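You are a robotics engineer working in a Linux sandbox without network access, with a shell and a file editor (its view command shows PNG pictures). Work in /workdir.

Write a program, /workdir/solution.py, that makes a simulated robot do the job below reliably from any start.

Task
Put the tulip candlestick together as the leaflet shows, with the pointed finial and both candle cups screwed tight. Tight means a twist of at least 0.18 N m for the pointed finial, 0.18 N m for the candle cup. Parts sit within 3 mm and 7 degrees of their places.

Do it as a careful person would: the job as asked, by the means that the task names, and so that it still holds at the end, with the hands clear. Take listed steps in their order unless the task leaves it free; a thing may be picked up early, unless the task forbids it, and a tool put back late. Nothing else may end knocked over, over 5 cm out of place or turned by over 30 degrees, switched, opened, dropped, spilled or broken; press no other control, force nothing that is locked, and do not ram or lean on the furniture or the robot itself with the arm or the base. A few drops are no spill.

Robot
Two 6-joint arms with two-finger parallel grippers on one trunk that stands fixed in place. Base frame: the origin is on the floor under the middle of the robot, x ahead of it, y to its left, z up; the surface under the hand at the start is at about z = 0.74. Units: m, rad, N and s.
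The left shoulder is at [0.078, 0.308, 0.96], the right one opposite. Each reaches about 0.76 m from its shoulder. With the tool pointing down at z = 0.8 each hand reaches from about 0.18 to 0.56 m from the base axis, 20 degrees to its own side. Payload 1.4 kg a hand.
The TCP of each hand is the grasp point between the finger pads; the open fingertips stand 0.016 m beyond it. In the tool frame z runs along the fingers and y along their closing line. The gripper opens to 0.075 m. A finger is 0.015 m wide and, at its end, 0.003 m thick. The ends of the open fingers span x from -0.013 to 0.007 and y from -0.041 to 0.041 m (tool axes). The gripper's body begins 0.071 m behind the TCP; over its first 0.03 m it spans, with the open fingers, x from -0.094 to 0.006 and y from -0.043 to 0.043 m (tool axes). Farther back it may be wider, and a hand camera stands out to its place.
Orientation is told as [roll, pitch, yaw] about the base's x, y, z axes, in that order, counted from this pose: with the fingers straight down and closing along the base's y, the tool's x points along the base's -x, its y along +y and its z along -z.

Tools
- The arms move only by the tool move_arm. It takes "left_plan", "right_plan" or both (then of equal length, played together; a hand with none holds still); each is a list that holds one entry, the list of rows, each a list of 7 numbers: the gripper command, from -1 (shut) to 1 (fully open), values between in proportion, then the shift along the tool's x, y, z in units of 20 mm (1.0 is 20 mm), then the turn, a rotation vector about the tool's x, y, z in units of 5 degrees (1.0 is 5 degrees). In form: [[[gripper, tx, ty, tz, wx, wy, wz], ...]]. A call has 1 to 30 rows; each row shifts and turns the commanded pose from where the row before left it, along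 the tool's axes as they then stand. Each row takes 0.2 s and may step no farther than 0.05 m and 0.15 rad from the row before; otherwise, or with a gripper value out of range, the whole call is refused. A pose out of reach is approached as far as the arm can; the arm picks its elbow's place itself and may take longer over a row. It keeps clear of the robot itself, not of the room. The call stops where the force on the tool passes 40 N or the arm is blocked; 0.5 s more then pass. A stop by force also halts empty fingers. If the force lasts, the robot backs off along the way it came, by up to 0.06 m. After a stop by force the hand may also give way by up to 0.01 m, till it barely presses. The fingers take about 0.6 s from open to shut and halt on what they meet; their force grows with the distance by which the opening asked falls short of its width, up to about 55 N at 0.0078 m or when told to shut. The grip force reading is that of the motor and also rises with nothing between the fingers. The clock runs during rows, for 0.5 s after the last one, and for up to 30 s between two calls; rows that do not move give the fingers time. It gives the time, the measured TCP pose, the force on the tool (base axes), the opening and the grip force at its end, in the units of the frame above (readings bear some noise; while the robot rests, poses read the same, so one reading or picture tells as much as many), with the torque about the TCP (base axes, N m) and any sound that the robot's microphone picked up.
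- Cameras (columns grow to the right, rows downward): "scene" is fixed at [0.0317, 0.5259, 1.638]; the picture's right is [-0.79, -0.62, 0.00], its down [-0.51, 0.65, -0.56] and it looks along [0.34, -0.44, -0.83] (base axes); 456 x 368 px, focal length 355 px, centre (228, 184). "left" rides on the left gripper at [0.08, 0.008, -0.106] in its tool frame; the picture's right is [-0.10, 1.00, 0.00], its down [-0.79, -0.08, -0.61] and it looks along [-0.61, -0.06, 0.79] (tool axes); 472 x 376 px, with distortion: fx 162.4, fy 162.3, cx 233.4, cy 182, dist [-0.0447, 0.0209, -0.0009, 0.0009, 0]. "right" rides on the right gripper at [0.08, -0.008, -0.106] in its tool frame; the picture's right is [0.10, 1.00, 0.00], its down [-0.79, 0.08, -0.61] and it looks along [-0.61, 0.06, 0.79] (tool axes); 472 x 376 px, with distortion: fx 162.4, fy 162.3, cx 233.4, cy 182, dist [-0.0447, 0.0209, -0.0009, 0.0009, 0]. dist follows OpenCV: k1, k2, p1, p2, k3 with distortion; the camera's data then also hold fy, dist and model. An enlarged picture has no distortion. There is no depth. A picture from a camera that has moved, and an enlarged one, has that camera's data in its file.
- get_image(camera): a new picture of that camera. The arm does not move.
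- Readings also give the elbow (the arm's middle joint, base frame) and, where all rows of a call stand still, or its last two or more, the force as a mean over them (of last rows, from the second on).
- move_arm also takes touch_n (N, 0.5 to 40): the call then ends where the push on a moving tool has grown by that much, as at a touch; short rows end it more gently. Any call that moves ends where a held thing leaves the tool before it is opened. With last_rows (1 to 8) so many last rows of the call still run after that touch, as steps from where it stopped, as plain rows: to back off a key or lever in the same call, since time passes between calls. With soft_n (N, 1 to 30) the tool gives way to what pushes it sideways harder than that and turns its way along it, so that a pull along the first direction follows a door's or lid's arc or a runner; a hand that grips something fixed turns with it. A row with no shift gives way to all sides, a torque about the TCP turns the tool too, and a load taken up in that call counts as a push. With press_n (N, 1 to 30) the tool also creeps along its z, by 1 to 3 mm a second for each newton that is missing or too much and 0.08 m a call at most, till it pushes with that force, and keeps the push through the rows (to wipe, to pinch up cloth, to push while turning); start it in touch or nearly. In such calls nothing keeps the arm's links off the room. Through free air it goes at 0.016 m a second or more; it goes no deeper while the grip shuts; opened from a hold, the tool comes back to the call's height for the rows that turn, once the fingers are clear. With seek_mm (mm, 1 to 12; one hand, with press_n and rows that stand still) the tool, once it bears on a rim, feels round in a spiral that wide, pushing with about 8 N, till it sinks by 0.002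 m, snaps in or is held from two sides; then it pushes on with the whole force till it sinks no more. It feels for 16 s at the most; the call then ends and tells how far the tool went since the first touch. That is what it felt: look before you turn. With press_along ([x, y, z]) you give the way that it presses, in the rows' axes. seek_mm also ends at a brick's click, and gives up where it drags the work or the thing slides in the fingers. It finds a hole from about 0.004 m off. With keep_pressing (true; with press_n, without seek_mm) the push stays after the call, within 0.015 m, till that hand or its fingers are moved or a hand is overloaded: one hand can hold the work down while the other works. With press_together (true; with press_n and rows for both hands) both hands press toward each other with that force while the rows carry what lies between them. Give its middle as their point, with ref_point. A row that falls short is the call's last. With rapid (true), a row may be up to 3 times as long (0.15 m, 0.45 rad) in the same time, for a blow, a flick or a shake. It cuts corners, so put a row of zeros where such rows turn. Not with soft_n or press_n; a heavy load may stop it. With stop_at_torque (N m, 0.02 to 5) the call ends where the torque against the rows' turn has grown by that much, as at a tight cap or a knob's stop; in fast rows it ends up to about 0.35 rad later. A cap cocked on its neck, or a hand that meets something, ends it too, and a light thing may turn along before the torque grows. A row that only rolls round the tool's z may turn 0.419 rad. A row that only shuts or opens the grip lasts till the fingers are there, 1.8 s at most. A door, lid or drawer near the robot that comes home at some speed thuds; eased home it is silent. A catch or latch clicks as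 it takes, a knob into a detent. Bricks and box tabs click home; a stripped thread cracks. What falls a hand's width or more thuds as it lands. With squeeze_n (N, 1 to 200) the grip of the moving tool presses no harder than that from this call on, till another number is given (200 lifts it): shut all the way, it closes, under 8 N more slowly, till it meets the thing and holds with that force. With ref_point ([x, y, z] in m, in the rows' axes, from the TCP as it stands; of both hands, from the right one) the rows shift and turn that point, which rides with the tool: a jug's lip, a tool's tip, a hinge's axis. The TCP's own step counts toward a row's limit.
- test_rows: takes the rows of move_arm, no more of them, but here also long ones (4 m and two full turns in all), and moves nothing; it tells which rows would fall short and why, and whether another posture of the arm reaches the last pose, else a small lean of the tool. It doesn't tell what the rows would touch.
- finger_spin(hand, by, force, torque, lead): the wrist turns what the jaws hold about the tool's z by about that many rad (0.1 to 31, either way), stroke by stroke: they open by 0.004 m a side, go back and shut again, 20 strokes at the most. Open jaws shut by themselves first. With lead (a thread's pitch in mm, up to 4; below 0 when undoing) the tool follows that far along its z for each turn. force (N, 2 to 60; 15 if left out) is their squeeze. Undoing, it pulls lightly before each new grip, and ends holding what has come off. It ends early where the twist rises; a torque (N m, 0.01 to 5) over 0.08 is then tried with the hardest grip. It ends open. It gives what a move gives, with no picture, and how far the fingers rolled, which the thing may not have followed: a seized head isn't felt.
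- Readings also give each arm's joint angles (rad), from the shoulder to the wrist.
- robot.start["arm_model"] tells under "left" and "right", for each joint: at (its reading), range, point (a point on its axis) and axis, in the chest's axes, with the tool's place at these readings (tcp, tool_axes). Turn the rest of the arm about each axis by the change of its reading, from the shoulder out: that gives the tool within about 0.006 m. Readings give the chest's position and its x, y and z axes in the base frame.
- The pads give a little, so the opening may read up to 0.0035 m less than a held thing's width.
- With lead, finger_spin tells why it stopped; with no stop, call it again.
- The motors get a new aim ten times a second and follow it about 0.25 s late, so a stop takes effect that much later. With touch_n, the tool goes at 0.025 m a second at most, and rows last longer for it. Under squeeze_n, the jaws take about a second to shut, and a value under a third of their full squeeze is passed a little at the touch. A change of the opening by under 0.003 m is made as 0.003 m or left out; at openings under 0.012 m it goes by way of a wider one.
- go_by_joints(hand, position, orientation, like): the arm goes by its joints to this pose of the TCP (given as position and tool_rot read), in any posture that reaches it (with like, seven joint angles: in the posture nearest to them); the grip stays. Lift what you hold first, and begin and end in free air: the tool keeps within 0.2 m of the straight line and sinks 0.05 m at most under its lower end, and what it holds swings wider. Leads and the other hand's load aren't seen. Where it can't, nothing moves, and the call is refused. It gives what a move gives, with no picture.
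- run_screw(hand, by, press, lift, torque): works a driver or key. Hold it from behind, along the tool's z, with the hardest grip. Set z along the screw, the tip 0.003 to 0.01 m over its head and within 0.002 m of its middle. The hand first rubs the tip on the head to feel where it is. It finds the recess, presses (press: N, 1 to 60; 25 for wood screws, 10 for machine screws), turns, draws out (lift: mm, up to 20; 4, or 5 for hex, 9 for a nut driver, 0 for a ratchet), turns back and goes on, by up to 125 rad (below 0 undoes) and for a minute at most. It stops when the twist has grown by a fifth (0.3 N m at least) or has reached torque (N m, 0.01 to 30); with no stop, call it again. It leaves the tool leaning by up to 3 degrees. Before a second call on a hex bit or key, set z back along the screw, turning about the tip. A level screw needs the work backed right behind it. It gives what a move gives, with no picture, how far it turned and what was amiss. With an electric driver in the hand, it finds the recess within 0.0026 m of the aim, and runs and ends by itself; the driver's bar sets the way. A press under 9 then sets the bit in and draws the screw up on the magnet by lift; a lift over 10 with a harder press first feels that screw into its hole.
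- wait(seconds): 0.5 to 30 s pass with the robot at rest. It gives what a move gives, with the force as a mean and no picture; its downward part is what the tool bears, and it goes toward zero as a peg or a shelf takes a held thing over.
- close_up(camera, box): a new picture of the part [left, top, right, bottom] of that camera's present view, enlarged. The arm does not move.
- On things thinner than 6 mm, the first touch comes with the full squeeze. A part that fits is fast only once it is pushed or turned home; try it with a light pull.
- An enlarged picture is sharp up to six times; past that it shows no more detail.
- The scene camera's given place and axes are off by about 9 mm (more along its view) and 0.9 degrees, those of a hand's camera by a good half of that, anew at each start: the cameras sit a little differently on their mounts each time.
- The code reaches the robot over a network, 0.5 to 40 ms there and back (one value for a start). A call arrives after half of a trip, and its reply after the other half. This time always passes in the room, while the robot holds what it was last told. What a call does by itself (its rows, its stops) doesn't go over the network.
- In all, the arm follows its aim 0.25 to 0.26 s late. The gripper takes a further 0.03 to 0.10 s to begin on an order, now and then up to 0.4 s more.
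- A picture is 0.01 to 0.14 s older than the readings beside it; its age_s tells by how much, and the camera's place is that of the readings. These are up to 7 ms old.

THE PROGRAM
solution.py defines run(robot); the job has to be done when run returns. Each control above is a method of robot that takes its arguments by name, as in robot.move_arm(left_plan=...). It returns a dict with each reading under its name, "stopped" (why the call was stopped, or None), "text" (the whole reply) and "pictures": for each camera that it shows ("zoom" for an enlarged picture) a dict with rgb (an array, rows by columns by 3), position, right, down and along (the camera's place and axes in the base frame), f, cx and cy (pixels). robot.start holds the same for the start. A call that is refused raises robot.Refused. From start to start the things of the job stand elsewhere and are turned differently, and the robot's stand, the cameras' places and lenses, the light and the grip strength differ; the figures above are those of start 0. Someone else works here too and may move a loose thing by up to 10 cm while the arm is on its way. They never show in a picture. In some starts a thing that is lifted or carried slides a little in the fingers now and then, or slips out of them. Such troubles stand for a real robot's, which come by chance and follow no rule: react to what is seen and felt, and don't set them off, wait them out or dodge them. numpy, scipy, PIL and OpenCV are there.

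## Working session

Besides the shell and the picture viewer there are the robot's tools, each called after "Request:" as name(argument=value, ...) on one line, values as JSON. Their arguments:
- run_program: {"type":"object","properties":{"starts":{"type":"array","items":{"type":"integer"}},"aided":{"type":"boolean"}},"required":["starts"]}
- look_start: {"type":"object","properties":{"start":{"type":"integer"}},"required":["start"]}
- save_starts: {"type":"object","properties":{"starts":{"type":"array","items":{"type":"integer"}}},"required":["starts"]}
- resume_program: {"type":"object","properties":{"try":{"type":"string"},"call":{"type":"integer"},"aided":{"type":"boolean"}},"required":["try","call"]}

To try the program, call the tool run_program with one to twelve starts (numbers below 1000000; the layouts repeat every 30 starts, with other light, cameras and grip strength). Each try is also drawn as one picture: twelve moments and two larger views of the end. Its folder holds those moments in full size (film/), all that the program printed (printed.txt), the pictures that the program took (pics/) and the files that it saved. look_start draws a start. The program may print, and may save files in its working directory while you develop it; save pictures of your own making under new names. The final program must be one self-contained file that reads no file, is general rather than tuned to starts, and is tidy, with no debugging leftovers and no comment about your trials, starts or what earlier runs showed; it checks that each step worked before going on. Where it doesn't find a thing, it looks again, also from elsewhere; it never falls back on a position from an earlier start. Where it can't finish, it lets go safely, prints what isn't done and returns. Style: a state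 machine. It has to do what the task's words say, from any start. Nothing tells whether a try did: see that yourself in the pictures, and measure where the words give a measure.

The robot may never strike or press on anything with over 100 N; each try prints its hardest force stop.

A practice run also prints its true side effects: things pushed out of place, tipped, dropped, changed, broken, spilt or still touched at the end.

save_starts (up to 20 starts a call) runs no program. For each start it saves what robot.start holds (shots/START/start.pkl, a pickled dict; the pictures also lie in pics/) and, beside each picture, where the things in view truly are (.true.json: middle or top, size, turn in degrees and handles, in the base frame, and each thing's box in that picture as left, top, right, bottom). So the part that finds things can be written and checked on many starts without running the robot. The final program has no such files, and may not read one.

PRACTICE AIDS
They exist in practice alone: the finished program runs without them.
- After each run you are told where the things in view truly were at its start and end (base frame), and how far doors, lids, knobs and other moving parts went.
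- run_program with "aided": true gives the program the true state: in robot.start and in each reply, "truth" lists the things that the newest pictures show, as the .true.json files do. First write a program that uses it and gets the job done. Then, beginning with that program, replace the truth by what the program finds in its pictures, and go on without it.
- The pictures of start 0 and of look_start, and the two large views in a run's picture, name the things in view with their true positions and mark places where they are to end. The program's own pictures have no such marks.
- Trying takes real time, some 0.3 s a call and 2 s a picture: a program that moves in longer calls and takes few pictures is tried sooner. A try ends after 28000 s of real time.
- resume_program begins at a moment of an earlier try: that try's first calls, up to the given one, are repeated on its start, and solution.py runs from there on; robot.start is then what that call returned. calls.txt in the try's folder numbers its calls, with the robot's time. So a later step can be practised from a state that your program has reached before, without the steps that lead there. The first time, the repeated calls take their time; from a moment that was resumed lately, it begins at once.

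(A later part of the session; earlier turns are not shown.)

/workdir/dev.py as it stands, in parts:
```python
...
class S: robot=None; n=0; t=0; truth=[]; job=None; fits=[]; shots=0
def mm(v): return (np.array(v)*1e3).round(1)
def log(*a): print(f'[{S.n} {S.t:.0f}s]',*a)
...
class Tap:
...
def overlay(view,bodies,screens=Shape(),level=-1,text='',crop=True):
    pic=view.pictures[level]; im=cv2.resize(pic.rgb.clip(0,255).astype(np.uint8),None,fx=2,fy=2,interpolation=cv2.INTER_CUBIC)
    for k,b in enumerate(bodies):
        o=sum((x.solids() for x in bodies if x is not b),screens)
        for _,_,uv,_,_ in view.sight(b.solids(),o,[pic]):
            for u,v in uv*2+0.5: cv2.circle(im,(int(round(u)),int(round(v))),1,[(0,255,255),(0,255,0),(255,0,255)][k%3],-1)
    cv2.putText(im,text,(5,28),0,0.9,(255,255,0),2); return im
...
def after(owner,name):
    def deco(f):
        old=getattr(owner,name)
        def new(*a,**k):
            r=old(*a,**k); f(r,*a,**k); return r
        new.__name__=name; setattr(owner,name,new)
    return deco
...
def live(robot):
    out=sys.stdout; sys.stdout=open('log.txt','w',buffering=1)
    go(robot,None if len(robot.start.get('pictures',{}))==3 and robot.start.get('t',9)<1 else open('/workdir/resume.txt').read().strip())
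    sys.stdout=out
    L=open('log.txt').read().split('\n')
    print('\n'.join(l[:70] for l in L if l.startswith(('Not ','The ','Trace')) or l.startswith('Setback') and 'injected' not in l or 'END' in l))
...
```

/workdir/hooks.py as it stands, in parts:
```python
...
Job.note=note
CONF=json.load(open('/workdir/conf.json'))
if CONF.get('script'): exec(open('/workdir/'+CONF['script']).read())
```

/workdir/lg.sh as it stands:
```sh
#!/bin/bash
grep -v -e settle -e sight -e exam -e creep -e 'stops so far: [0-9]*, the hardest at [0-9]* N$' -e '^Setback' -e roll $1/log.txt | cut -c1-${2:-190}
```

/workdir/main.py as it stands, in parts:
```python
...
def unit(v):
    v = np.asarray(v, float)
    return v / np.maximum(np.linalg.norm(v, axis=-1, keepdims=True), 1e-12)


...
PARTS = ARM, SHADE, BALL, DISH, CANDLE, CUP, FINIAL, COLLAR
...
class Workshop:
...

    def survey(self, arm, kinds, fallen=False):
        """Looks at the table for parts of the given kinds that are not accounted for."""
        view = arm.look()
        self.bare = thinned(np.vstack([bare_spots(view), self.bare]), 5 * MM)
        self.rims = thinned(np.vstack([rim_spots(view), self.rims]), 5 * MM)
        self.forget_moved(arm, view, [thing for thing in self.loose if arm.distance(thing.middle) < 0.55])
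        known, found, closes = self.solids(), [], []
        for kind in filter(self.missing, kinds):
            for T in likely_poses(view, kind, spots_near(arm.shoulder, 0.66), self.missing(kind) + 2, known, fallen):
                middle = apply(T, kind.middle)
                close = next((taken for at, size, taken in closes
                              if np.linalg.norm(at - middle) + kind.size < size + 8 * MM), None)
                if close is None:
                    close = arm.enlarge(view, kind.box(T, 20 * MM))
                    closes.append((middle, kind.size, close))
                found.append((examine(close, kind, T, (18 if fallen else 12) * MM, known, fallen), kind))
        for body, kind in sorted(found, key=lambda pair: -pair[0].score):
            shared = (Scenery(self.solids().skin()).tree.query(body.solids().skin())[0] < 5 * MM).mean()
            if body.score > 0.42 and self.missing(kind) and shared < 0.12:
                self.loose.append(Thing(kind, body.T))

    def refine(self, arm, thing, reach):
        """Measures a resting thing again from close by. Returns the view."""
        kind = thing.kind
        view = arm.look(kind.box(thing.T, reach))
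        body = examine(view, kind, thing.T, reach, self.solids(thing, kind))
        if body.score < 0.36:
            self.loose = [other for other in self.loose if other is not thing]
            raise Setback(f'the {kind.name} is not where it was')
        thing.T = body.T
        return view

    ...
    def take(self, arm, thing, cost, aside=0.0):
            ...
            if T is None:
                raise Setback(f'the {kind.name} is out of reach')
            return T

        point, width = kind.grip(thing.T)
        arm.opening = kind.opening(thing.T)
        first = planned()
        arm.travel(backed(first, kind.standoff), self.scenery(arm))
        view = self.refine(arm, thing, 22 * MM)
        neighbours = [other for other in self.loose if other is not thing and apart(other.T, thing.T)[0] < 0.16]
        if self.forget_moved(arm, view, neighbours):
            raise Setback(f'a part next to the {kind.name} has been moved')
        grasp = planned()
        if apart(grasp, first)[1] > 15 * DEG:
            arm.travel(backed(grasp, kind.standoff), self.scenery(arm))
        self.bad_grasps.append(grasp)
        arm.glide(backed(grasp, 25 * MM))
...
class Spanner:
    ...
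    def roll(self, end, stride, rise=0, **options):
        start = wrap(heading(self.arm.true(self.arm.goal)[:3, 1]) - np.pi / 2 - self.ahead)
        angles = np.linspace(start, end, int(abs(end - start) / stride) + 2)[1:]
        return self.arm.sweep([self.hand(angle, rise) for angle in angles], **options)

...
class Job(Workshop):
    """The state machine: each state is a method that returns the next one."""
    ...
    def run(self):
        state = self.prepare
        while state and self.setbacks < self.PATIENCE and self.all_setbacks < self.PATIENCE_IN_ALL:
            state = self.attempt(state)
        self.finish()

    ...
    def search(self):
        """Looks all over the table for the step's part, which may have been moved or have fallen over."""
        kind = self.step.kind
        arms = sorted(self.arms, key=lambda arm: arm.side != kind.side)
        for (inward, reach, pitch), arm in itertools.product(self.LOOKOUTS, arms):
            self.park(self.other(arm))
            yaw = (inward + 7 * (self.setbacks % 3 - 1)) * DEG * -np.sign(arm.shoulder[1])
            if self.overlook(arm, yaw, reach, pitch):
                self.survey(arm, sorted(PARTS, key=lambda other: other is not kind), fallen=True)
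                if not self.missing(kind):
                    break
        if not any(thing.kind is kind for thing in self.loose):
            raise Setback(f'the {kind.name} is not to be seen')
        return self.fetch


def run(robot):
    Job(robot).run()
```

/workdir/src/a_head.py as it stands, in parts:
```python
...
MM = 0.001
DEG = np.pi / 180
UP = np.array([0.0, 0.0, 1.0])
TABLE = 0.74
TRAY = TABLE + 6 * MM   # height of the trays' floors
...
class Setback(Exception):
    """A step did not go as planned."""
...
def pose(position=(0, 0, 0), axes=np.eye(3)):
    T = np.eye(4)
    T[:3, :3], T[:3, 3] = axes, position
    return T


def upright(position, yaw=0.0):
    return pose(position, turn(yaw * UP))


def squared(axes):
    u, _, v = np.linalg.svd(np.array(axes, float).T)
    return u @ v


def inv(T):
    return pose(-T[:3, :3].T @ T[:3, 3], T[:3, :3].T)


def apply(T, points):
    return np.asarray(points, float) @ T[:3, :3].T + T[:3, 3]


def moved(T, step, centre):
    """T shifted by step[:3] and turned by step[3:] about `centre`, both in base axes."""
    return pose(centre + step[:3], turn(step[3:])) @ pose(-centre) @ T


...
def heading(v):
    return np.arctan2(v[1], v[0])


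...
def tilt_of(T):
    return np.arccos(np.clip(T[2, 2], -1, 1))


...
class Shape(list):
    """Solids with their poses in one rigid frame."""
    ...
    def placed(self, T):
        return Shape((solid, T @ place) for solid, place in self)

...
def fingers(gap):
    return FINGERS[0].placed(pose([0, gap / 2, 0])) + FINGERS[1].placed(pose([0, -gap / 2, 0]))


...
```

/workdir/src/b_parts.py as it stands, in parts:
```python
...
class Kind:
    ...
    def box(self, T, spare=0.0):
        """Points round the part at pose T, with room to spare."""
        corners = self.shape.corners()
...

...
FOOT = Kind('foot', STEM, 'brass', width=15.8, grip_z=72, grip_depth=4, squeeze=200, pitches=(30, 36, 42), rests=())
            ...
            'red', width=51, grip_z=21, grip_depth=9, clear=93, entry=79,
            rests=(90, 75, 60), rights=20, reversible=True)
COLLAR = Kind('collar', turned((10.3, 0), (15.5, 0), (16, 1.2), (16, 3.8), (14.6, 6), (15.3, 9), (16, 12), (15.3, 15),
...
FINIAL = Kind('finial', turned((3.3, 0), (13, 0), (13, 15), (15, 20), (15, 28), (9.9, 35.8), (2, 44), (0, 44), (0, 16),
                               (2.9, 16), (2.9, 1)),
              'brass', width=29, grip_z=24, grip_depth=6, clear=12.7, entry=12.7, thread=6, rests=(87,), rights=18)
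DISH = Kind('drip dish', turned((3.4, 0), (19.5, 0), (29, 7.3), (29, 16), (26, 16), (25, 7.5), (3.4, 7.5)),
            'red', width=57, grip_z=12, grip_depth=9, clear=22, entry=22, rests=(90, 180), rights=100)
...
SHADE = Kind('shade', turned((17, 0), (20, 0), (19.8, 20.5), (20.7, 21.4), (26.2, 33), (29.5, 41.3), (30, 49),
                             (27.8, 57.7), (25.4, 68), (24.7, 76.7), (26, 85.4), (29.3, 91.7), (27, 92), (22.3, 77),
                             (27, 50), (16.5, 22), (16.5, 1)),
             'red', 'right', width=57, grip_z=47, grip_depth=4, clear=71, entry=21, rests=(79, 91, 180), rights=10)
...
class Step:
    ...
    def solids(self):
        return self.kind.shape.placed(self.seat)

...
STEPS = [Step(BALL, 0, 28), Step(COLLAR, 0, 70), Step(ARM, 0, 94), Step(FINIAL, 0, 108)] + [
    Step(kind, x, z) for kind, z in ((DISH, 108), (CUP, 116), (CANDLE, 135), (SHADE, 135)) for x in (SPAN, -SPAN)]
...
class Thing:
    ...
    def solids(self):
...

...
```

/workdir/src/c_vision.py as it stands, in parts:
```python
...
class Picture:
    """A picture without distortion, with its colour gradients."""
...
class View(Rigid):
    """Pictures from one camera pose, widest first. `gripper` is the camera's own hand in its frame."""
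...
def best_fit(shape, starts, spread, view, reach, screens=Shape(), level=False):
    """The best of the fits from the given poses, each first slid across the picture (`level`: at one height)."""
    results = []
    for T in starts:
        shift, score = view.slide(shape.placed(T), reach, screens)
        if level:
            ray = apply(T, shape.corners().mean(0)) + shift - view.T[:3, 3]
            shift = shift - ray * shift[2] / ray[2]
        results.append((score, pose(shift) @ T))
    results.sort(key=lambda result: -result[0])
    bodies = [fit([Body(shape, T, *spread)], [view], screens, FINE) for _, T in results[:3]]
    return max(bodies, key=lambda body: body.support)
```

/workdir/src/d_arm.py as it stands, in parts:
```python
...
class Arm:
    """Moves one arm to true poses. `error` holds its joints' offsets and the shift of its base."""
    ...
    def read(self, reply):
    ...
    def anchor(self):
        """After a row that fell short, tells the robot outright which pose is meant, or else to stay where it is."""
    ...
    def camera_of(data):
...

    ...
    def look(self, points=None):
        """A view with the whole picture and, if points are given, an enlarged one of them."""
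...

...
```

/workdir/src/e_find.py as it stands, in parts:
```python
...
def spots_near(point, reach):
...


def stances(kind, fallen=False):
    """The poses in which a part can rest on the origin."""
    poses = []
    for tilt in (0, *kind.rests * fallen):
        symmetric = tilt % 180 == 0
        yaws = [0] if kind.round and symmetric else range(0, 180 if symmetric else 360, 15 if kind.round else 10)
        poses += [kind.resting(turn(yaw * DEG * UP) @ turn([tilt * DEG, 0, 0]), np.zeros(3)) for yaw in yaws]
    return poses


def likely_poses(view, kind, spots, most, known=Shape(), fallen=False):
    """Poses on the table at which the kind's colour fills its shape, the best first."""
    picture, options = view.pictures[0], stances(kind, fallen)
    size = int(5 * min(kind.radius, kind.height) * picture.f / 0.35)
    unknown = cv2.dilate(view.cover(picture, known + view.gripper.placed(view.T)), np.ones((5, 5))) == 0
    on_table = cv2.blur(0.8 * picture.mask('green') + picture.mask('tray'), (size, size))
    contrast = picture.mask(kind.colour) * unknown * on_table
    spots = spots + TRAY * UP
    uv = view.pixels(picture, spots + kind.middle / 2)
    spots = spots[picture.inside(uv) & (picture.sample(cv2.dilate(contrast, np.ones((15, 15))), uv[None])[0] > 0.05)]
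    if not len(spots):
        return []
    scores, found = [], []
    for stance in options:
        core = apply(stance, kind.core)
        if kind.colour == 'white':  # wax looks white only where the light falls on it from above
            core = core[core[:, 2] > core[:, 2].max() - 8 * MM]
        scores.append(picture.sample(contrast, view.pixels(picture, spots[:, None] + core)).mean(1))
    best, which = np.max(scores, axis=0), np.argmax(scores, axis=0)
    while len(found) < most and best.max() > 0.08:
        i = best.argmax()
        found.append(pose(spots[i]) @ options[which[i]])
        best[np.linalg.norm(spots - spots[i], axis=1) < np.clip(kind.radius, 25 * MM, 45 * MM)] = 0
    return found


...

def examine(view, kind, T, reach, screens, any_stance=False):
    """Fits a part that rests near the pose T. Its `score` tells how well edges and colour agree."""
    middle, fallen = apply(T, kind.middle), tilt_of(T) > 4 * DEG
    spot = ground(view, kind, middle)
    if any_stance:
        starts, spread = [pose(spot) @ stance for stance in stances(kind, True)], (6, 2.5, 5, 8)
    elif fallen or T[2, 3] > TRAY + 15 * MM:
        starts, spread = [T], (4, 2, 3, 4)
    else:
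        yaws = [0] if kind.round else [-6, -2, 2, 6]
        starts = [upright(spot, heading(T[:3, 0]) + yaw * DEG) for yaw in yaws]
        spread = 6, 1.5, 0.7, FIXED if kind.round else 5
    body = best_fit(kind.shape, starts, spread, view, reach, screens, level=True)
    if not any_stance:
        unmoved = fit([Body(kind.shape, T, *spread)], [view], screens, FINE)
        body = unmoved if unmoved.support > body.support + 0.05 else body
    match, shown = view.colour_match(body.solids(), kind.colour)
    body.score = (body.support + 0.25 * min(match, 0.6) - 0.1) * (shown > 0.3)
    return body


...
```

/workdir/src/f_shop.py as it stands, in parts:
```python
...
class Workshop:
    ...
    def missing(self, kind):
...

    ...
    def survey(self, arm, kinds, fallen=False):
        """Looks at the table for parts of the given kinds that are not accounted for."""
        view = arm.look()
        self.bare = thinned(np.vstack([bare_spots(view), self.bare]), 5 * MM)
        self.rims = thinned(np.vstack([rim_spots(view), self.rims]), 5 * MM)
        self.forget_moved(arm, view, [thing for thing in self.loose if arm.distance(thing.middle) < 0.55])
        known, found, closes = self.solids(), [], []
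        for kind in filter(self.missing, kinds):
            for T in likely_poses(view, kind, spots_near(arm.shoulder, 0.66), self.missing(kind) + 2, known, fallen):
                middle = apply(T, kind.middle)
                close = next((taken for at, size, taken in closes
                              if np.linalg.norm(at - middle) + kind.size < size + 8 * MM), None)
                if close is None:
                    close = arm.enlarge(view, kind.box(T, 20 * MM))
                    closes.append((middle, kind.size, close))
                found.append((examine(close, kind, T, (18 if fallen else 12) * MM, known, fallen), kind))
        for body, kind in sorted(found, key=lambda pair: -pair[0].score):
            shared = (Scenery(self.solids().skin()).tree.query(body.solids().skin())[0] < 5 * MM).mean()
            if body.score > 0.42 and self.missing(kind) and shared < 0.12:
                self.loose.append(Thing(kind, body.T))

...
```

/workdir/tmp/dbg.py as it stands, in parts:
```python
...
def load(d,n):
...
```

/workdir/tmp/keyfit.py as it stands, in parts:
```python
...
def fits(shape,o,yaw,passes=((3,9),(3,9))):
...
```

View /workdir/tmp/m.png

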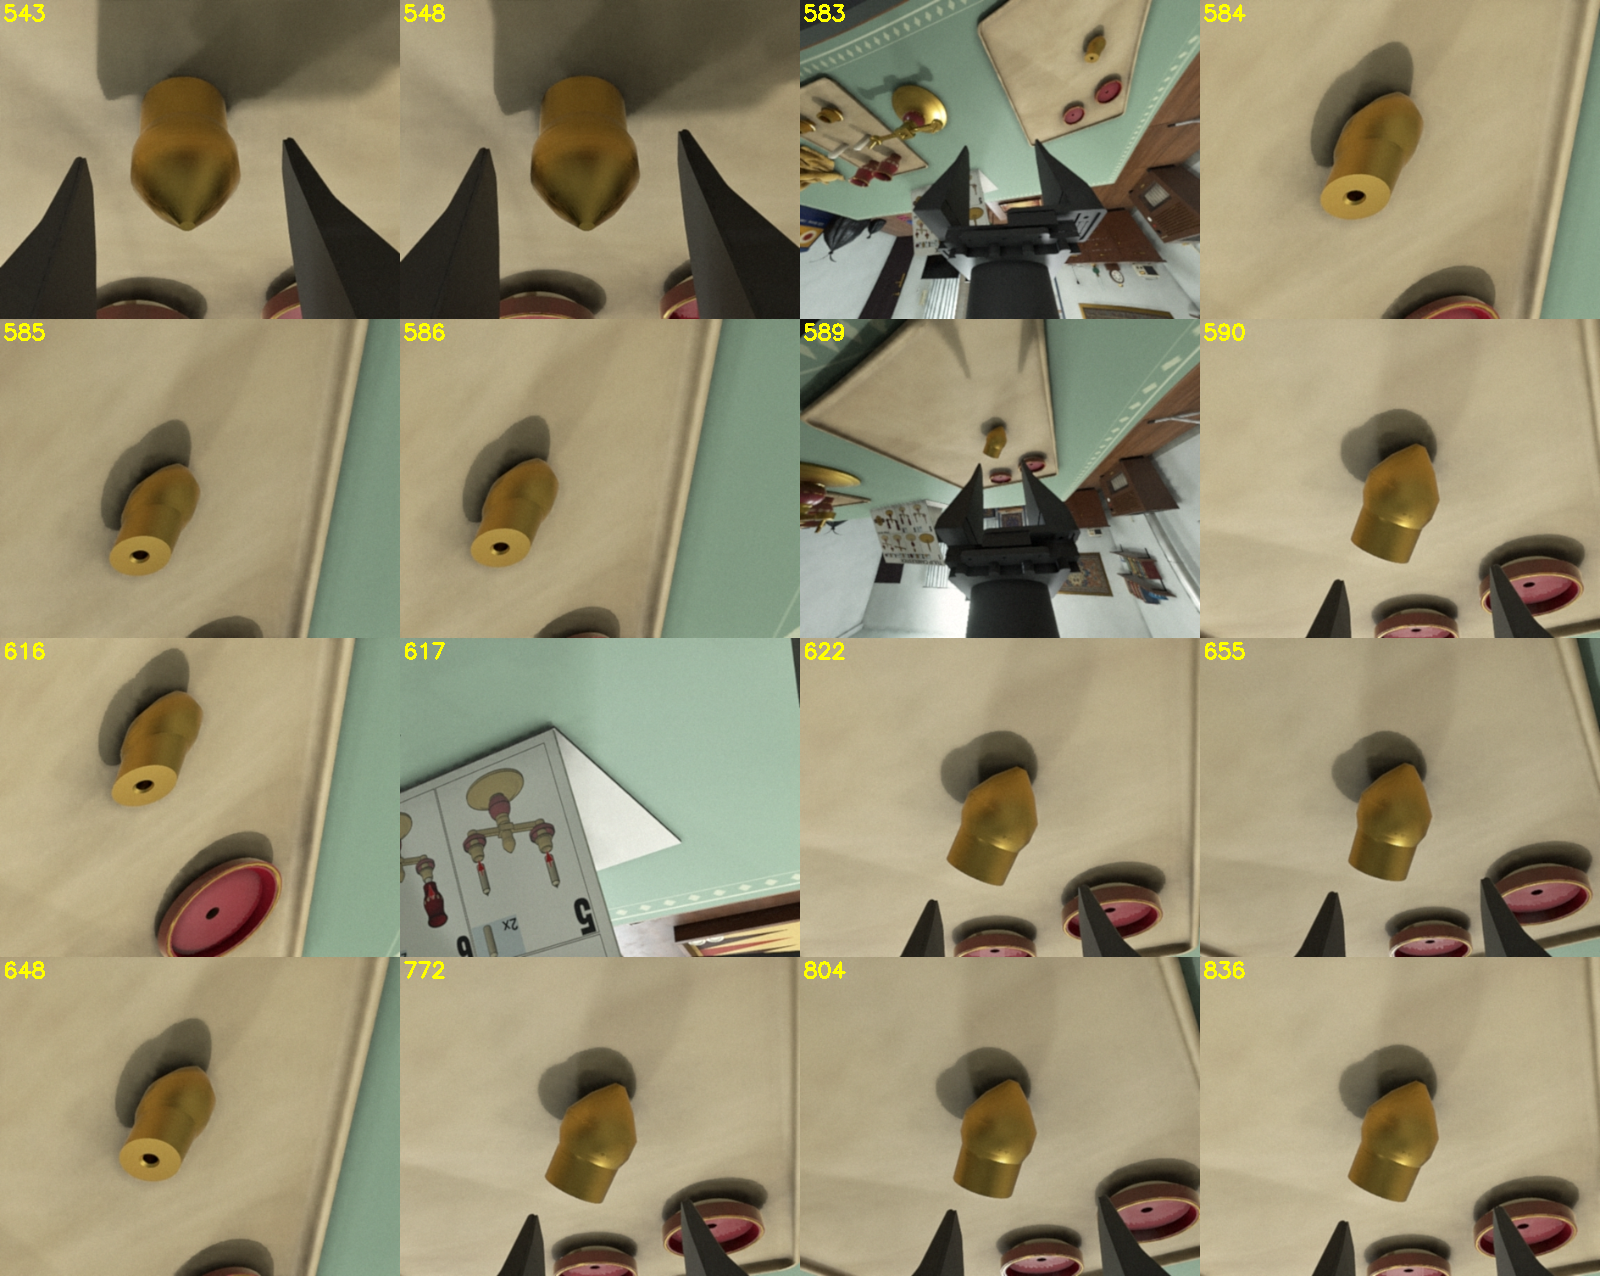

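```bash
cd /workdir && cat > tmp/rests.py <<'E'
import sys; sys.path.insert(0,'/workdir')
from main import *
for k in PARTS:
    if not k.round: continue
    L=k.shape[0][0]; a=L.a*1e3; b=L.b*1e3
    cr=a[:,0]*b[:,1]-b[:,0]*a[:,1]
    V=((a[:,0]+b[:,0])*cr).sum()/6
    Mz=((2*a[:,0]*a[:,1]+a[:,0]*b[:,1]+b[:,0]*a[:,1]+2*b[:,0]*b[:,1])*cr).sum()/24
    com=np.array([0,Mz/V]); P=np.vstack([a,a*[-1,1]]); h=ConvexHull(P); v=P[h.vertices]
    print(k.name,'com',com[1].round(1),'rests',k.rests,'rights',k.rights)
    for p,q in zip(v,np.roll(v,-1,0)):
        d=unit(q-p); n=np.array([d[1],-d[0]])
        if n[0]<-1e-6: continue
        s=(com-p)@d; l=np.linalg.norm(q-p)
        print(f'    tilt {np.degrees(np.arctan2(n[0],-n[1])):.0f} len {l:.1f} margin {min(s,l-s):.1f} h {(p-com)@n:.1f}')
E
python3 tmp/rests.py
```

```text
shade com 41.4 rests (79, 91, 180) rights 10
    tilt 0 len 40.0 margin 20.0 h 41.4
    tilt 77 len 42.4 margin 6.5 h 28.8
    tilt 86 len 7.7 margin -1.8 h 29.4
    tilt 91 len 42.7 margin -7.1 h 30.1
    tilt 173 len 2.3 margin -20.2 h 53.6
    tilt 180 len 54.0 margin 27.0 h 50.6
ball com 21.0 rests (90, 75, 60) rights 20
    tilt 180 len 31.8 margin 15.9 h 21.0
    tilt 0 len 31.8 margin 15.9 h 21.0
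    tilt 43 len 6.2 margin 2.7 h 26.2
    tilt 60 len 5.8 margin 1.5 h 26.1
    tilt 75 len 6.2 margin 0.8 h 25.6
    tilt 75 len 6.0 margin -0.6 h 25.6
    tilt 105 len 6.0 margin -0.6 h 25.6
    tilt 105 len 6.2 margin 0.8 h 25.6
    tilt 120 len 5.8 margin 1.5 h 26.1
    tilt 137 len 6.2 margin 2.7 h 26.2
drip dish com 6.2 rests (90, 180) rights 100
    tilt 90 len 8.7 margin -1.1 h 29.0
    tilt 180 len 58.0 margin 29.0 h 9.8
    tilt 0 len 39.0 margin 19.5 h 6.2
    tilt 38 len 12.0 margin -11.7 h 16.8
candle com 30.7 rests (90,) rights 5
    tilt 0 len 17.0 margin 8.5 h 30.7
    tilt 69 len 1.4 margin -24.2 h 19.0
    tilt 90 len 56.7 margin 27.3 h 9.0
    tilt 130 len 7.8 margin -15.2 h 24.4
    tilt 180 len 8.0 margin 4.0 h 33.3
candle cup com 19.6 rests (61, 107, 180) rights 15
    tilt 180 len 27.8 margin 13.9 h 20.4
    tilt 0 len 23.0 margin 11.5 h 19.6
    tilt 61 len 18.6 margin 7.0 h 19.5
    tilt 90 len 1.7 margin -1.6 h 20.5
    tilt 107 len 23.0 margin 7.4 h 19.2
finial com 19.2 rests (87,) rights 18
    tilt 90 len 8.0 margin -0.8 h 15.0
    tilt 123 len 9.3 margin 0.9 h 17.4
    tilt 134 len 11.4 margin -5.1 h 18.6
    tilt 180 len 4.0 margin 2.0 h 24.8
    tilt 0 len 26.0 margin 13.0 h 19.2
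    tilt 84 len 20.1 margin 2.3 h 14.8
collar com 12.0 rests (90,) rights 30
    tilt 90 len 22.8 margin 10.8 h 16.0
    tilt 180 len 32.0 margin 16.0 h 12.0
    tilt 0 len 31.0 margin 15.5 h 12.0
    tilt 67 len 1.3 margin -3.8 h 18.9
```

```bash
cd /workdir && python3 - <<'E'
def sub(f,a,b,n=1):
    f='src/'+f; s=open(f).read(); assert s.count(a)==n,(f,a,s.count(a)); open(f,'w').write(s.replace(a,b))
A,B,C,D,E,F,G='a_head.py b_parts.py c_vision.py d_arm.py e_find.py f_shop.py g_job.py'.split()
sub(B,"rests=(90, 75, 60), rights=20","rests=(90, 75, 60, 43), rights=20")
sub(B,"thread=6, rests=(87,), rights=18)","thread=6,\n              rests=(86, 123), rights=18)")
sub(E,'''def stances(kind, fallen=False):
    """The poses in which a part can rest on the origin."""
    poses = []
    for tilt in (0, *kind.rests * fallen):
''','''def stances(kind, tilts):
    """Poses in which a part rests on the origin, at the given tilts in degrees."""
    poses = []
    for tilt in tilts:
''')
sub(E,'''def likely_poses(view, kind, spots, most, known=Shape(), fallen=False):''','''def likely_poses(view, kind, spots, most, known=Shape(), tilts=(0,)):''')
sub(E,"stances(kind, fallen)","stances(kind, tilts)")
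sub(E,'''def examine(view, kind, T, reach, screens, any_stance=False):
    """Fits a part that rests near the pose T. Its `score` tells how well edges and colour agree."""''',
'''def examine(view, kind, T, reach, screens, tilts=()):
    """Fits a part that rests near the pose T, or there at any of the tilts. Its `score` tells how well it fits."""''')
sub(E,'''    if any_stance:
        starts, spread = [pose(spot) @ stance for stance in stances(kind, True)], (6, 2.5, 5, 8)''','''    if tilts:
        starts, spread = [pose(spot) @ stance for stance in stances(kind, tilts)], (6, 2.5, 5, 8)''')
sub(E,"    if not any_stance:\n","    if not tilts:\n")
sub(F,'''            for T in likely_poses(view, kind, spots_near(arm.shoulder, 0.66), self.missing(kind) + 2, known, fallen):
''','''            tilts = (0, *kind.rests * fallen)
            for T in likely_poses(view, kind, spots_near(arm.shoulder, 0.66), self.missing(kind) + 2, known, tilts):
''')
sub(F,"(18 if fallen else 12) * MM, known, fallen), kind))","(18 if fallen else 12) * MM, known, tilts * fallen), kind))")
E
./build.sh; cat > tmp/fin1.py <<'E'
import sys; sys.path.insert(0,'/workdir')
from dev import *
import json,time
def pic(n):
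    f=glob.glob(f'/workdir/runs/036_start1022/pics/{n}_*.png')[0]; d=json.load(open(f[:-3]+'json')); d['rgb']=cv2.imread(f)[...,::-1]; return d
ims=[]
for w,z in ((583,584),(589,590),(621,622),(647,648)):
    a,b=pic(w),pic(z); V=View(Arm.camera_of(b),[Picture(a),Picture(b)],Shape())
    ray=V.T[:3,:3]@np.append((V.pictures[1].size/2-V.pictures[1].centre)/V.pictures[1].f,1); p=V.T[:3,3]+ray*(0.762-V.T[2,3])/ray[2]
    for tilts in ((0,87),(0,86,123),tuple(range(0,181,15))):
        t=time.time(); B=examine(V,FINIAL,upright([*p[:2],TRAY]),22*MM,Shape(),tilts)
        print(z,len(tilts),f'score {B.score:.2f} sup {B.support:.2f} tilt {np.degrees(tilt_of(B.T)):.0f} dir {np.degrees(heading(B.T[:3,2])):.0f}',mm(apply(B.T,FINIAL.middle)),f'{time.time()-t:.1f}s')
        ims.append(cv2.resize(overlay(V,[B]),(472,376)))
cv2.imwrite('tmp/m.png',np.vstack([np.hstack(ims[i::3]) for i in range(3)])[...,::-1])
E
python3 tmp/fin1.py
```

```text
584 2 score 0.34 sup 0.29 tilt 88 dir 169 [315.1 432.  760. ] 0.2s
584 3 score 0.70 sup 0.65 tilt 130 dir 138 [318.8 438.2 748.5] 0.2s
584 13 score 0.46 sup 0.41 tilt 58 dir -171 [313.1 427.6 768. ] 0.7s
590 2 score 0.37 sup 0.32 tilt 87 dir 150 [333.2 452.9 760.8] 0.2s
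590 3 score 0.92 sup 0.87 tilt 129 dir 137 [330.7 453.5 762.8] 0.2s
590 13 score 0.92 sup 0.87 tilt 131 dir 135 [330.4 453.5 763.1] 0.7s
622 2 score 0.38 sup 0.33 tilt 88 dir 152 [333.1 452.3 760.6] 0.2s
622 3 score 0.93 sup 0.88 tilt 129 dir 137 [330.8 452.7 762.3] 0.1s
622 13 score 0.94 sup 0.89 tilt 131 dir 135 [330.5 452.7 762.6] 0.7s
648 2 score 0.35 sup 0.30 tilt 86 dir 168 [317.3 434.6 760.7] 0.2s
648 3 score 0.77 sup 0.72 tilt 130 dir 138 [321.1 439.9 749.8] 0.2s
648 13 score 0.68 sup 0.63 tilt 131 dir 138 [320.6 439.  751.9] 0.7s
```

```bash
cd /workdir && python3 - <<'E'
def sub(f,a,b,n=1):
    f='src/'+f; s=open(f).read(); assert s.count(a)==n,(f,a,s.count(a)); open(f,'w').write(s.replace(a,b))
A,B,C,D,E,F,G='a_head.py b_parts.py c_vision.py d_arm.py e_find.py f_shop.py g_job.py'.split()
sub(B,"rests=(86, 123)","rests=(86, 128)")
sub(C,"for _, T in results[:3]]","for _, T in results[:3 + len(results) // 30]]")
sub(E,"BENCH = ","ANY_TILT = tuple(range(0, 181, 15))\nBENCH = ")
sub(F,'''    def survey(self, arm, kinds, fallen=False):
        """Looks at the table for parts of the given kinds that are not accounted for."""''','''    def survey(self, arm, kinds, fallen=False, propped=False):
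        """Looks at the table for missing parts of the given kinds, which may have fallen over or lean on something."""''')
sub(F,'''            tilts = (0, *kind.rests * fallen)
''','''            tilts = ANY_TILT if propped else (0, *kind.rests * fallen)
''')
sub(F,'''    def refine(self, arm, thing, reach):
        """Measures a resting thing again from close by. Returns the view."""
        kind = thing.kind
        view = arm.look(kind.box(thing.T, reach))
        body = examine(view, kind, thing.T, reach, self.solids(thing, kind))
''','''    def refine(self, arm, thing, reach, doubt=False):
        """Measures a resting thing again from close by; in `doubt`, tries every other tilt too. Returns the view."""
        kind, screens = thing.kind, self.solids(thing, thing.kind)
        view = arm.look(kind.box(thing.T, reach))
        body = examine(view, kind, thing.T, reach, screens)
        if doubt:
            rival = examine(view, kind, thing.T, reach, screens, ANY_TILT)
            if rival.score > max(0.48, body.score + 0.12):
                thing.T = rival.T
                raise Setback(f'the {kind.name} lies otherwise than it seemed')
''')
sub(F,"view = self.refine(arm, thing, 22 * MM)","view = self.refine(arm, thing, 22 * MM, doubt=self.setbacks > 0 and kind is not FOOT)")
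sub(G,'''        for (inward, reach, pitch), arm in itertools.product(self.LOOKOUTS, arms):
''','''        for propped, (inward, reach, pitch), arm in itertools.product((False, True), self.LOOKOUTS, arms):
''')
sub(G,"key=lambda other: other is not kind), fallen=True)","key=lambda other: other is not kind), fallen=True, propped=propped)")
E
./build.sh; python3 tmp/fin1.py; grep -n "propped" main.py
cat > fresh.py <<'E'
# dev only: a new Job at a moment of an unaided try
def _fresh(robot):
    S.t0=time.time(); S.save=True; c=CONF['fresh']
    start=pickle.load(open(f"/workdir/shots/{c['start']}/start.pkl",'rb'))
    S.robot=Tap(robot,start,True); j=S.job=Job(S.robot)
    for a in j.arms:
        a.command=a.read(robot.start); a.goal=a.aim=a.q; a.adrift=True; a.anchor()
    j.built,j.steps=list(STEPS[:c['built']]),list(STEPS[c['built']:]); j.foot_placed=True; j.foot=upright([0.34,0,TABLE],np.pi/2)
    j.setbacks=1
    try: j.run()
    except Exception: traceback.print_exc(file=sys.stdout)
    log('END',f'real {time.time()-S.t0:.0f}')
import dev
dev.go=lambda robot,state=None,save=True: _fresh(robot)
E
python3 - <<'E'
s=open('/workdir/dev.py').read()
s=s.replace("""    out=sys.stdout; sys.stdout=open('log.txt','w',buffering=1)
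""","""    out=sys.stdout; sys.stdout=open('log.txt','w',buffering=1)
    import hooks
""")
open('/workdir/dev.py','w').write(s)
s=open('/workdir/hooks.py').read()
s=s.replace("CONF=json.load","""@after(Job,'step_done')
def _(r,j):
    if len(j.built)>=CONF.get('until',99): j.setbacks=99
CONF=json.load""")
open('/workdir/hooks.py','w').write(s)
E
echo '{"patience":9,"real":4800,"script":"fresh.py","fresh":{"start":1022,"built":3},"until":4}' > conf.json; cp sol_dev.py solution.py
```

```text
584 2 score 0.34 sup 0.29 tilt 88 dir 169 [315.1 432.  760. ] 0.2s
584 3 score 0.70 sup 0.65 tilt 130 dir 138 [318.8 438.2 748.5] 0.2s
584 13 score 0.72 sup 0.67 tilt 130 dir 138 [319.  438.4 748.1] 0.7s
590 2 score 0.37 sup 0.32 tilt 87 dir 150 [333.2 452.9 760.8] 0.2s
590 3 score 0.92 sup 0.87 tilt 129 dir 137 [330.7 453.5 762.8] 0.2s
590 13 score 0.92 sup 0.87 tilt 131 dir 135 [330.4 453.5 763.1] 0.8s
622 2 score 0.38 sup 0.33 tilt 88 dir 152 [333.1 452.3 760.6] 0.2s
622 3 score 0.93 sup 0.88 tilt 129 dir 137 [330.8 452.7 762.3] 0.2s
622 13 score 0.94 sup 0.89 tilt 131 dir 135 [330.5 452.7 762.6] 0.8s
648 2 score 0.35 sup 0.30 tilt 86 dir 168 [317.3 434.6 760.7] 0.2s
648 3 score 0.77 sup 0.72 tilt 130 dir 138 [321.1 439.9 749.8] 0.2s
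648 13 score 0.68 sup 0.63 tilt 131 dir 138 [320.6 439.  751.9] 0.8s
1298:    def survey(self, arm, kinds, fallen=False, propped=False):
1306:            tilts = ANY_TILT if propped else (0, *kind.rests * fallen)
1903:        for propped, (inward, reach, pitch), arm in itertools.product((False, True), self.LOOKOUTS, arms):
1907:                self.survey(arm, sorted(PARTS, key=lambda other: other is not kind), fallen=True, propped=propped)
```

Request:
save_starts(starts=[1022])

```text
shots/1022: start.pkl, pics/000_scene.true.json, pics/000_right.true.json, pics/000_left.true.json
```

Request:
resume_program(try="036_start1022", call=525, aided=true)

```text
start 1022: the program ran to its end; ended at 746 s after 283 calls; force stops 0; side effects: none; picture: runs/038_start1022/film.png
truly, at the start (base frame, m): candlestick foot middle [0.493, 0.089, 0.8], turned -90.0 degrees; red glass ball middle [0.237, 0.466, 0.767], turned -80.0 degrees; brass collar middle [0.251, 0.389, 0.758], turned -80.0 degrees; candlestick arm middle [0.381, 0.313, 0.764], turned 10.0 degrees; drip dish middle [0.424, 0.5, 0.754], turned -80.0 degrees; short candle middle [0.356, -0.204, 0.778], turned -88.0 degrees; tulip shade middle [0.461, -0.2, 0.792], turned -88.0 degrees; drip dish middle [0.468, 0.423, 0.754], turned -80.0 degrees; short candle middle [0.361, -0.316, 0.778], turned -88.0 degrees; tulip shade middle [0.466, -0.312, 0.792], turned -88.0 degrees; pointed finial middle [0.334, 0.404, 0.768], turned -80.0 degrees; candle cup middle [0.266, -0.208, 0.766], turned -88.0 degrees; candle cup middle [0.271, -0.32, 0.766], turned -88.0 degrees; left candlestick tray middle [0.365, 0.4, 0.747], turned -80.0 degrees; right candlestick tray middle [0.379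, -0.259, 0.747], turned -88.0 degrees; yellow t-shirt middle [0.401, -0.559, 0.773], its own corners (two of the hem, then the upper outer ends) [[0.337, -0.554, 0.741], [0.375, -0.564, 0.741], [0.426, -0.652, 0.741], [0.351, -0.48, 0.741]], the middle of its top edge [0.498, -0.575, 0.741], 22% lying open
truly, at the end (base frame, m): candlestick foot middle [0.337, 0.013, 0.8], turned -93.0 degrees; red glass ball middle [0.337, 0.013, 0.789], turned -171.0 degrees; brass collar middle [0.337, 0.014, 0.822], turned -154.0 degrees; candlestick arm middle [0.337, 0.013, 0.852], turned -92.0 degrees; drip dish middle [0.424, 0.5, 0.754], turned -80.0 degrees; short candle middle [0.356, -0.204, 0.778], turned -88.0 degrees; tulip shade middle [0.461, -0.2, 0.792], turned -88.0 degrees; drip dish middle [0.468, 0.423, 0.754], turned -80.0 degrees; short candle middle [0.361, -0.316, 0.778], turned -88.0 degrees; tulip shade middle [0.466, -0.312, 0.792], turned -88.0 degrees; pointed finial middle [0.337, 0.013, 0.87], turned 41.0 degrees; candle cup middle [0.266, -0.208, 0.766], turned -88.0 degrees; candle cup middle [0.271, -0.32, 0.766], turned -88.0 degrees; right candlestick tray middle [0.379, -0.259, 0.747], turned -88.0 degrees; left candlestick tray middle [0.365, 0.4, 0.747], turned -80.0 degrees; yellow t-shirt middle [0.401, -0.559, 0.773], its own corners (two of the hem, then the upper outer ends) [[0.337, -0.554, 0.741], [0.375, -0.564, 0.741], [0.426, -0.652, 0.741], [0.351, -0.48, 0.741]], the middle of its top edge [0.498, -0.575, 0.741], 22% lying open
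Setback: the finial has to be taken anew
Not done: drip dish, drip dish, candle cup, candle cup, candle, candle
[283 746s] END real 609
```

```bash
cd /workdir && ./lg.sh runs/038_start1022 150 | grep -v -e 'cal ' -e watch | head -50; for s in 1028 1030 1031; do echo $s; ls runs/036_start$s/pics | wc -l; done
```

```text
[2 425s] == prepare finial real 2
[7 429s] mount left [-3.9 -2.4 -9.3] [-0.1  0.   0.4] [88.5 91.5 94.3]
[12 433s] mount right [-1.1 -5.   2.3] [-0.1  0.   0.5] [89.3 90.3 91.3]
[12 433s] == find_foot finial real 18
[17 437s] == measure_foot finial real 26
[59 472s] misfit [0.3 0.6 0.3 1.  0.5 0.7 0.3 0.5] [array([343.5,  17.8, 740. ])]
[59 472s] foot [343.5  17.8 740. ] err[6.5 4.8 0.3] yaw3.0
[59 472s] == review finial real 80
[67 481s]   review 12 sup 0.49 n 2789 [346.3  18.4 739.2] yaw 88.7
[67 481s]   review 7 sup 0.45 n 1215 [345.9  18.  833. ] yaw 88.7
[73 481s]   meas [-5.3  6.  19. ] lean4.6 sup 0.13/0.43 dp [ 1.6  3.7 -1.4] w [ 1.5  2.5 -1.5] true[ -21.  437. -109.] tilt129 foot[337.  13.]y-93.0
[73 481s] == next_step finial real 99
[73 481s] == search finial real 99
[92 491s] loose [('finial', 332, 450), ('dish', 428, 512), ('dish', 474, 435), ('cup', 274, -301), ('cup', 271, -197), ('candle', 364, -297), ('candle
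[92 491s] == fetch finial real 131
[110 526s] took finial gap 28.9 miss [-1.2 -0.1  0.2] pitch 46 load [2.3 0.  6.9] lean 83
[111 528s] == place finial real 182
[111 528s] SETBACK the finial has to be taken anew [('finial', [309, 443, 793], 129)]
[111 528s] == put_down finial real 182
[127 546s] == recover finial real 219
[132 553s] == review finial real 228
[140 561s]   review 12 sup 0.45 n 2689 [344.4  17.4 740.1] yaw 88.1
[140 561s]   review 7 sup 0.40 n 1188 [344.1  16.9 834. ] yaw 88.1
[140 561s] == next_step finial real 242
[140 561s] == fetch finial real 242
[157 580s] took finial gap 29.3 miss [1.  0.4 1.1] pitch 46 load [-2.1  0.   3.9] lean 37
[158 581s] == place finial real 270
[166 590s]   meas [ 4.8  0.  37.5] lean2.5 sup 0.67/0.43 dp [ 1.   0.1 -1.2] w [-3.6 -0.4 -0.5] true[ 4.  0. 37.] tilt2 foot[337.  13.]y-93.0
[174 595s]   meas [ 0.1  0.8 19.3] lean0.4 sup 0.63/0.43 dp [ 0.1  0.7 -0.5] w [-3.6  0.1 -0.5] true[ 0.  1. 19.] tilt0 foot[337.  13.]y-93.0
[182 600s]   meas [-0.5  0.   6.2] lean0.5 sup 0.55/0.43 dp [ 0.4  0.8 -0.8] w [-4.1  0.5 -1.2] true[0. 0. 6.] tilt0 foot[337.  13.]y-93.0
[184 602s] == check finial real 305
[188 602s]   meas [-0.5  0.   6.2] lean0.3 sup 0.53/0.44 dp [0.5 1.5 1.6] w [-3.3  2.1 -0.2] true[0. 0. 6.] tilt0 foot[337.  13.]y-93.0
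[188 602s] == screw finial real 307
[204 618s]   meas [-0.3  0.5  6.1] lean0.5 sup 0.57/0.47 dp [ 1.2 -1.1 -0.8] w [-2.4  0.3 -0.4] true[0. 0. 6.] tilt0 foot[337.  13.]y-93.0
[224 649s]   meas [-0.4 -0.1  4.5] lean0.6 sup 0.55/0.46 dp [ 0.1 -1.6  1.5] w [-1.7 -0.9  1.2] true[0. 0. 4.] tilt0 foot[337.  13.]y-93.0
[240 677s]   meas [-0.4 -0.   2.8] lean0.5 sup 0.50/0.46 dp [-1.  -0.8  0.3] w [-2.5 -1.9  1.2] true[0. 0. 3.] tilt0 foot[337.  13.]y-93.0
[257 708s]   meas [-0.7 -0.3  0.2] lean1.0 sup 0.46/0.47 dp [-0.2  0.1 -0.2] w [-2.1 -2.5  2.5] true[0. 0. 1.] tilt0 foot[337.  13.]y-93.0
[265 728s] TEXT stopped in row 18 (left hand): the torque grew by the amount asked; the commanded pose is now the measured one
[270 729s]   meas [-0.4 -0.1 -0.4] lean0.5 sup 0.54/0.48 dp [ 0.   1.1 -1.1] w [-1.3 -0.1  1.2] true[ 0.  0. -0.] tilt0 foot[337.  13.]y-93.0
[279 738s] == step_done finial real 593
[279 738s] == finish drip dish real 593
Not done: drip dish, drip dish, candle cup, candle cup, candle, candle, shade, shade.
[283 746s] END real 609
1028
1050
1030
984
1031
1050
```

```bash
cd /workdir && cat > tmp/sheet.py <<'E'
import cv2,numpy as np,glob,sys,os
d=sys.argv[1]; a,b=int(sys.argv[2]),int(sys.argv[3]); pat=sys.argv[4] if len(sys.argv)>4 else ''; w=int(sys.argv[5]) if len(sys.argv)>5 else 200
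fs=sorted((int(os.path.basename(f).split('_')[0]),f) for f in glob.glob(f'{d}/pics/*{pat}.png'))
ims=[]
for n,f in fs:
    if a<=n<=b:
        im=cv2.resize(cv2.imread(f),(w,w*4//5),interpolation=cv2.INTER_AREA); cv2.putText(im,str(n),(3,14),0,0.5,(0,255,255),1); ims.append(im)
c=1600//w
while len(ims)%c: ims.append(ims[0]*0)
cv2.imwrite('/workdir/tmp/m.png',np.vstack([np.hstack(ims[i:i+c]) for i in range(0,len(ims),c)])); print(len(ims))
E
ls runs/036_start1030/pics | sort -n | tail -1; python3 tmp/sheet.py runs/036_start1030 1010 1250 zoom
```

```text
1274_zoom.png
48
```

View /workdir/tmp/m.png

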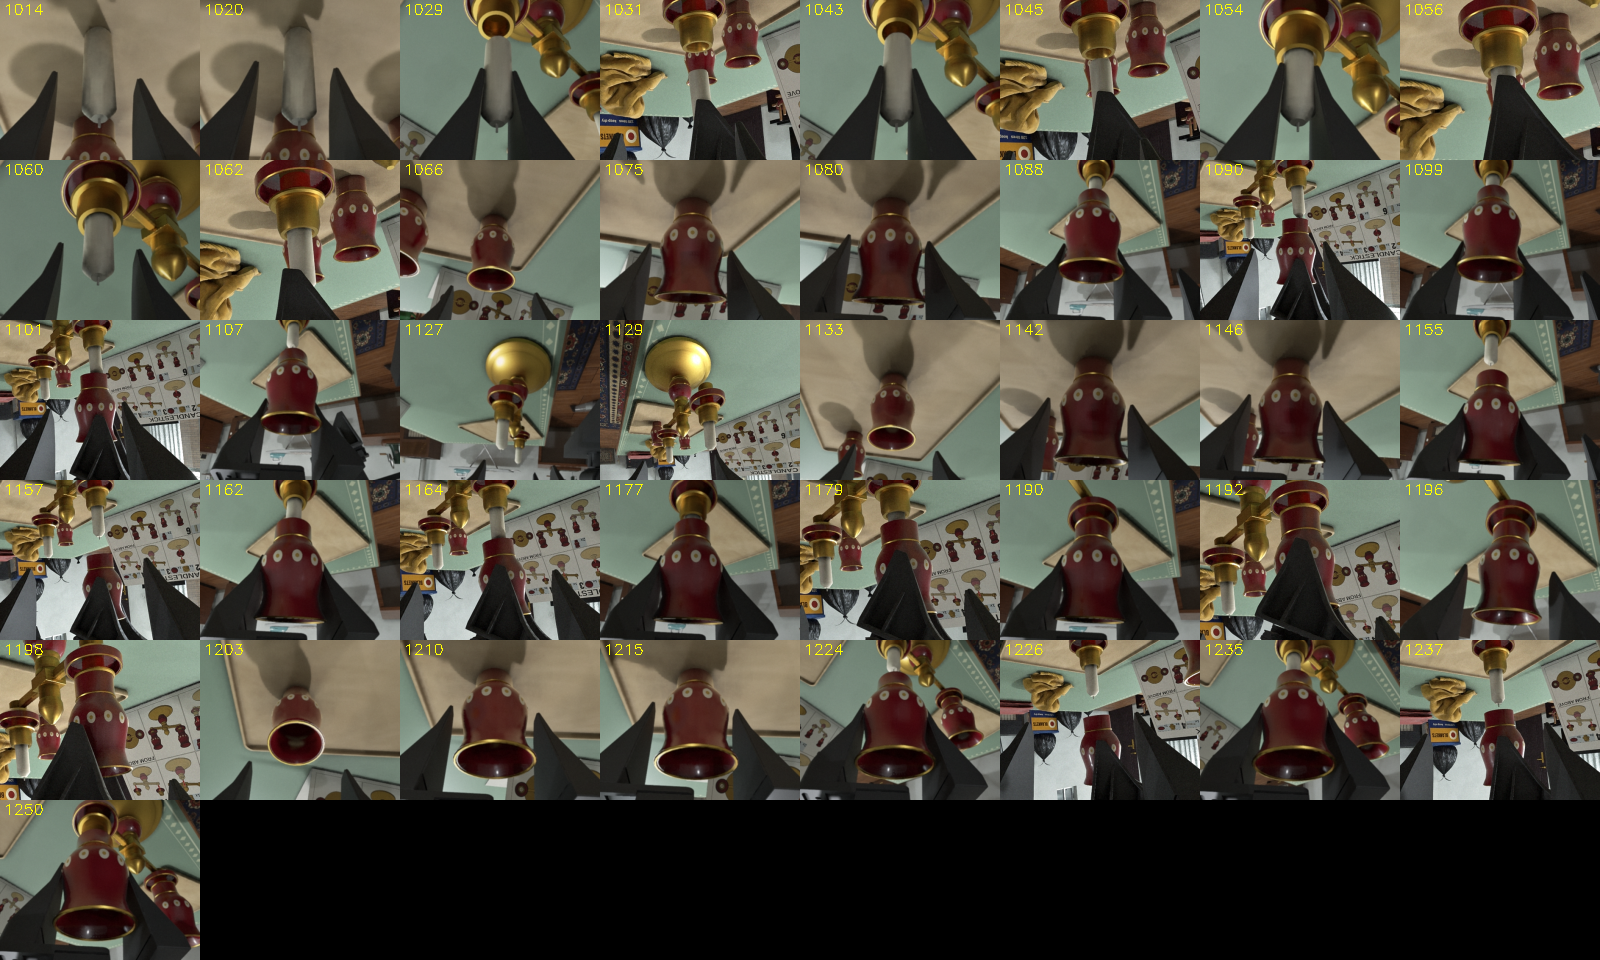

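```bash
cd /workdir && cat > tmp/sh1.py <<'E'
import sys; sys.path.insert(0,'/workdir')
from dev import *
import json,time
def pic(n):
    f=glob.glob(f'/workdir/runs/036_start1030/pics/{n}_*.png')[0]; d=json.load(open(f[:-3]+'json')); d['rgb']=cv2.imread(f)[...,::-1]; return d
mount=pose([0.08,-0.008,-0.106],squared([[0.10,1,0],[-0.79,0.08,-0.61],[-0.61,0.06,0.79]]))
ims=[]
for z in (1080,1088,1099,1107,1146,1155):
    a,b=pic(z-1),pic(z); C=Arm.camera_of(b); V=View(C,[Picture(a),Picture(b)],Shape()); H=C@inv(mount)
    p=apply(H,[0,0,0.004]); starts=[moved(upright(p-(47+dz)*MM*UP),np.append(np.zeros(3),an*DEG*H[:3,1]),p) for dz in (-15,0,15,30) for an in range(-24,25,8)]
    B=max((best_fit(SHADE.shape,starts[i::3],(6,6,5),V,30*MM,fingers(0.058).placed(H)) for i in range(3)),key=lambda b:b.support)
    L=inv(H)@B.T
    print(z,f'sup {B.support:.2f} tilt {np.degrees(tilt_of(B.T)):.0f} lean {180-np.degrees(tilt_of(L)):.0f} grip pt in tool',mm(apply(L,47*MM*UP)),'base',mm(B.T[:3,3]),'hand',mm(H[:3,3]))
    ims.append(cv2.resize(overlay(V,[B],text=str(z)),(520,414)))
cv2.imwrite('tmp/m.png',np.vstack([np.hstack(ims[i:i+3]) for i in (0,3)])[...,::-1])
E
python3 tmp/sh1.py
```

```text
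1080 sup 0.42 tilt 2 lean 28 grip pt in tool [-8.6  3.7  4.1] base [ 545.2 -197.2  748.8] hand [ 537.6 -203.5  795.5]
1088 sup 0.50 tilt 5 lean 22 grip pt in tool [10.   2.9 21.8] base [342.7 100.  948.8] hand [ 343.8   92.7 1019.5]
1099 sup 0.48 tilt 4 lean 22 grip pt in tool [10.   3.  21.8] base [342.8 104.8 942.5] hand [ 345.    98.7 1013.3]
1107 sup 0.51 tilt 5 lean 22 grip pt in tool [10.   2.9 21.8] base [342.6 104.4 978.6] hand [ 343.9   97.3 1049.3]
1146 sup 0.50 tilt 5 lean 33 grip pt in tool [-8.2  5.1  5.2] base [ 385.  -253.9  746.6] hand [ 380.2 -260.2  794.1]
1155 sup 0.48 tilt 3 lean 28 grip pt in tool [-7.8  3.1  2.3] base [342.4 107.4 975. ] hand [ 342.2   98.1 1020.2]
```

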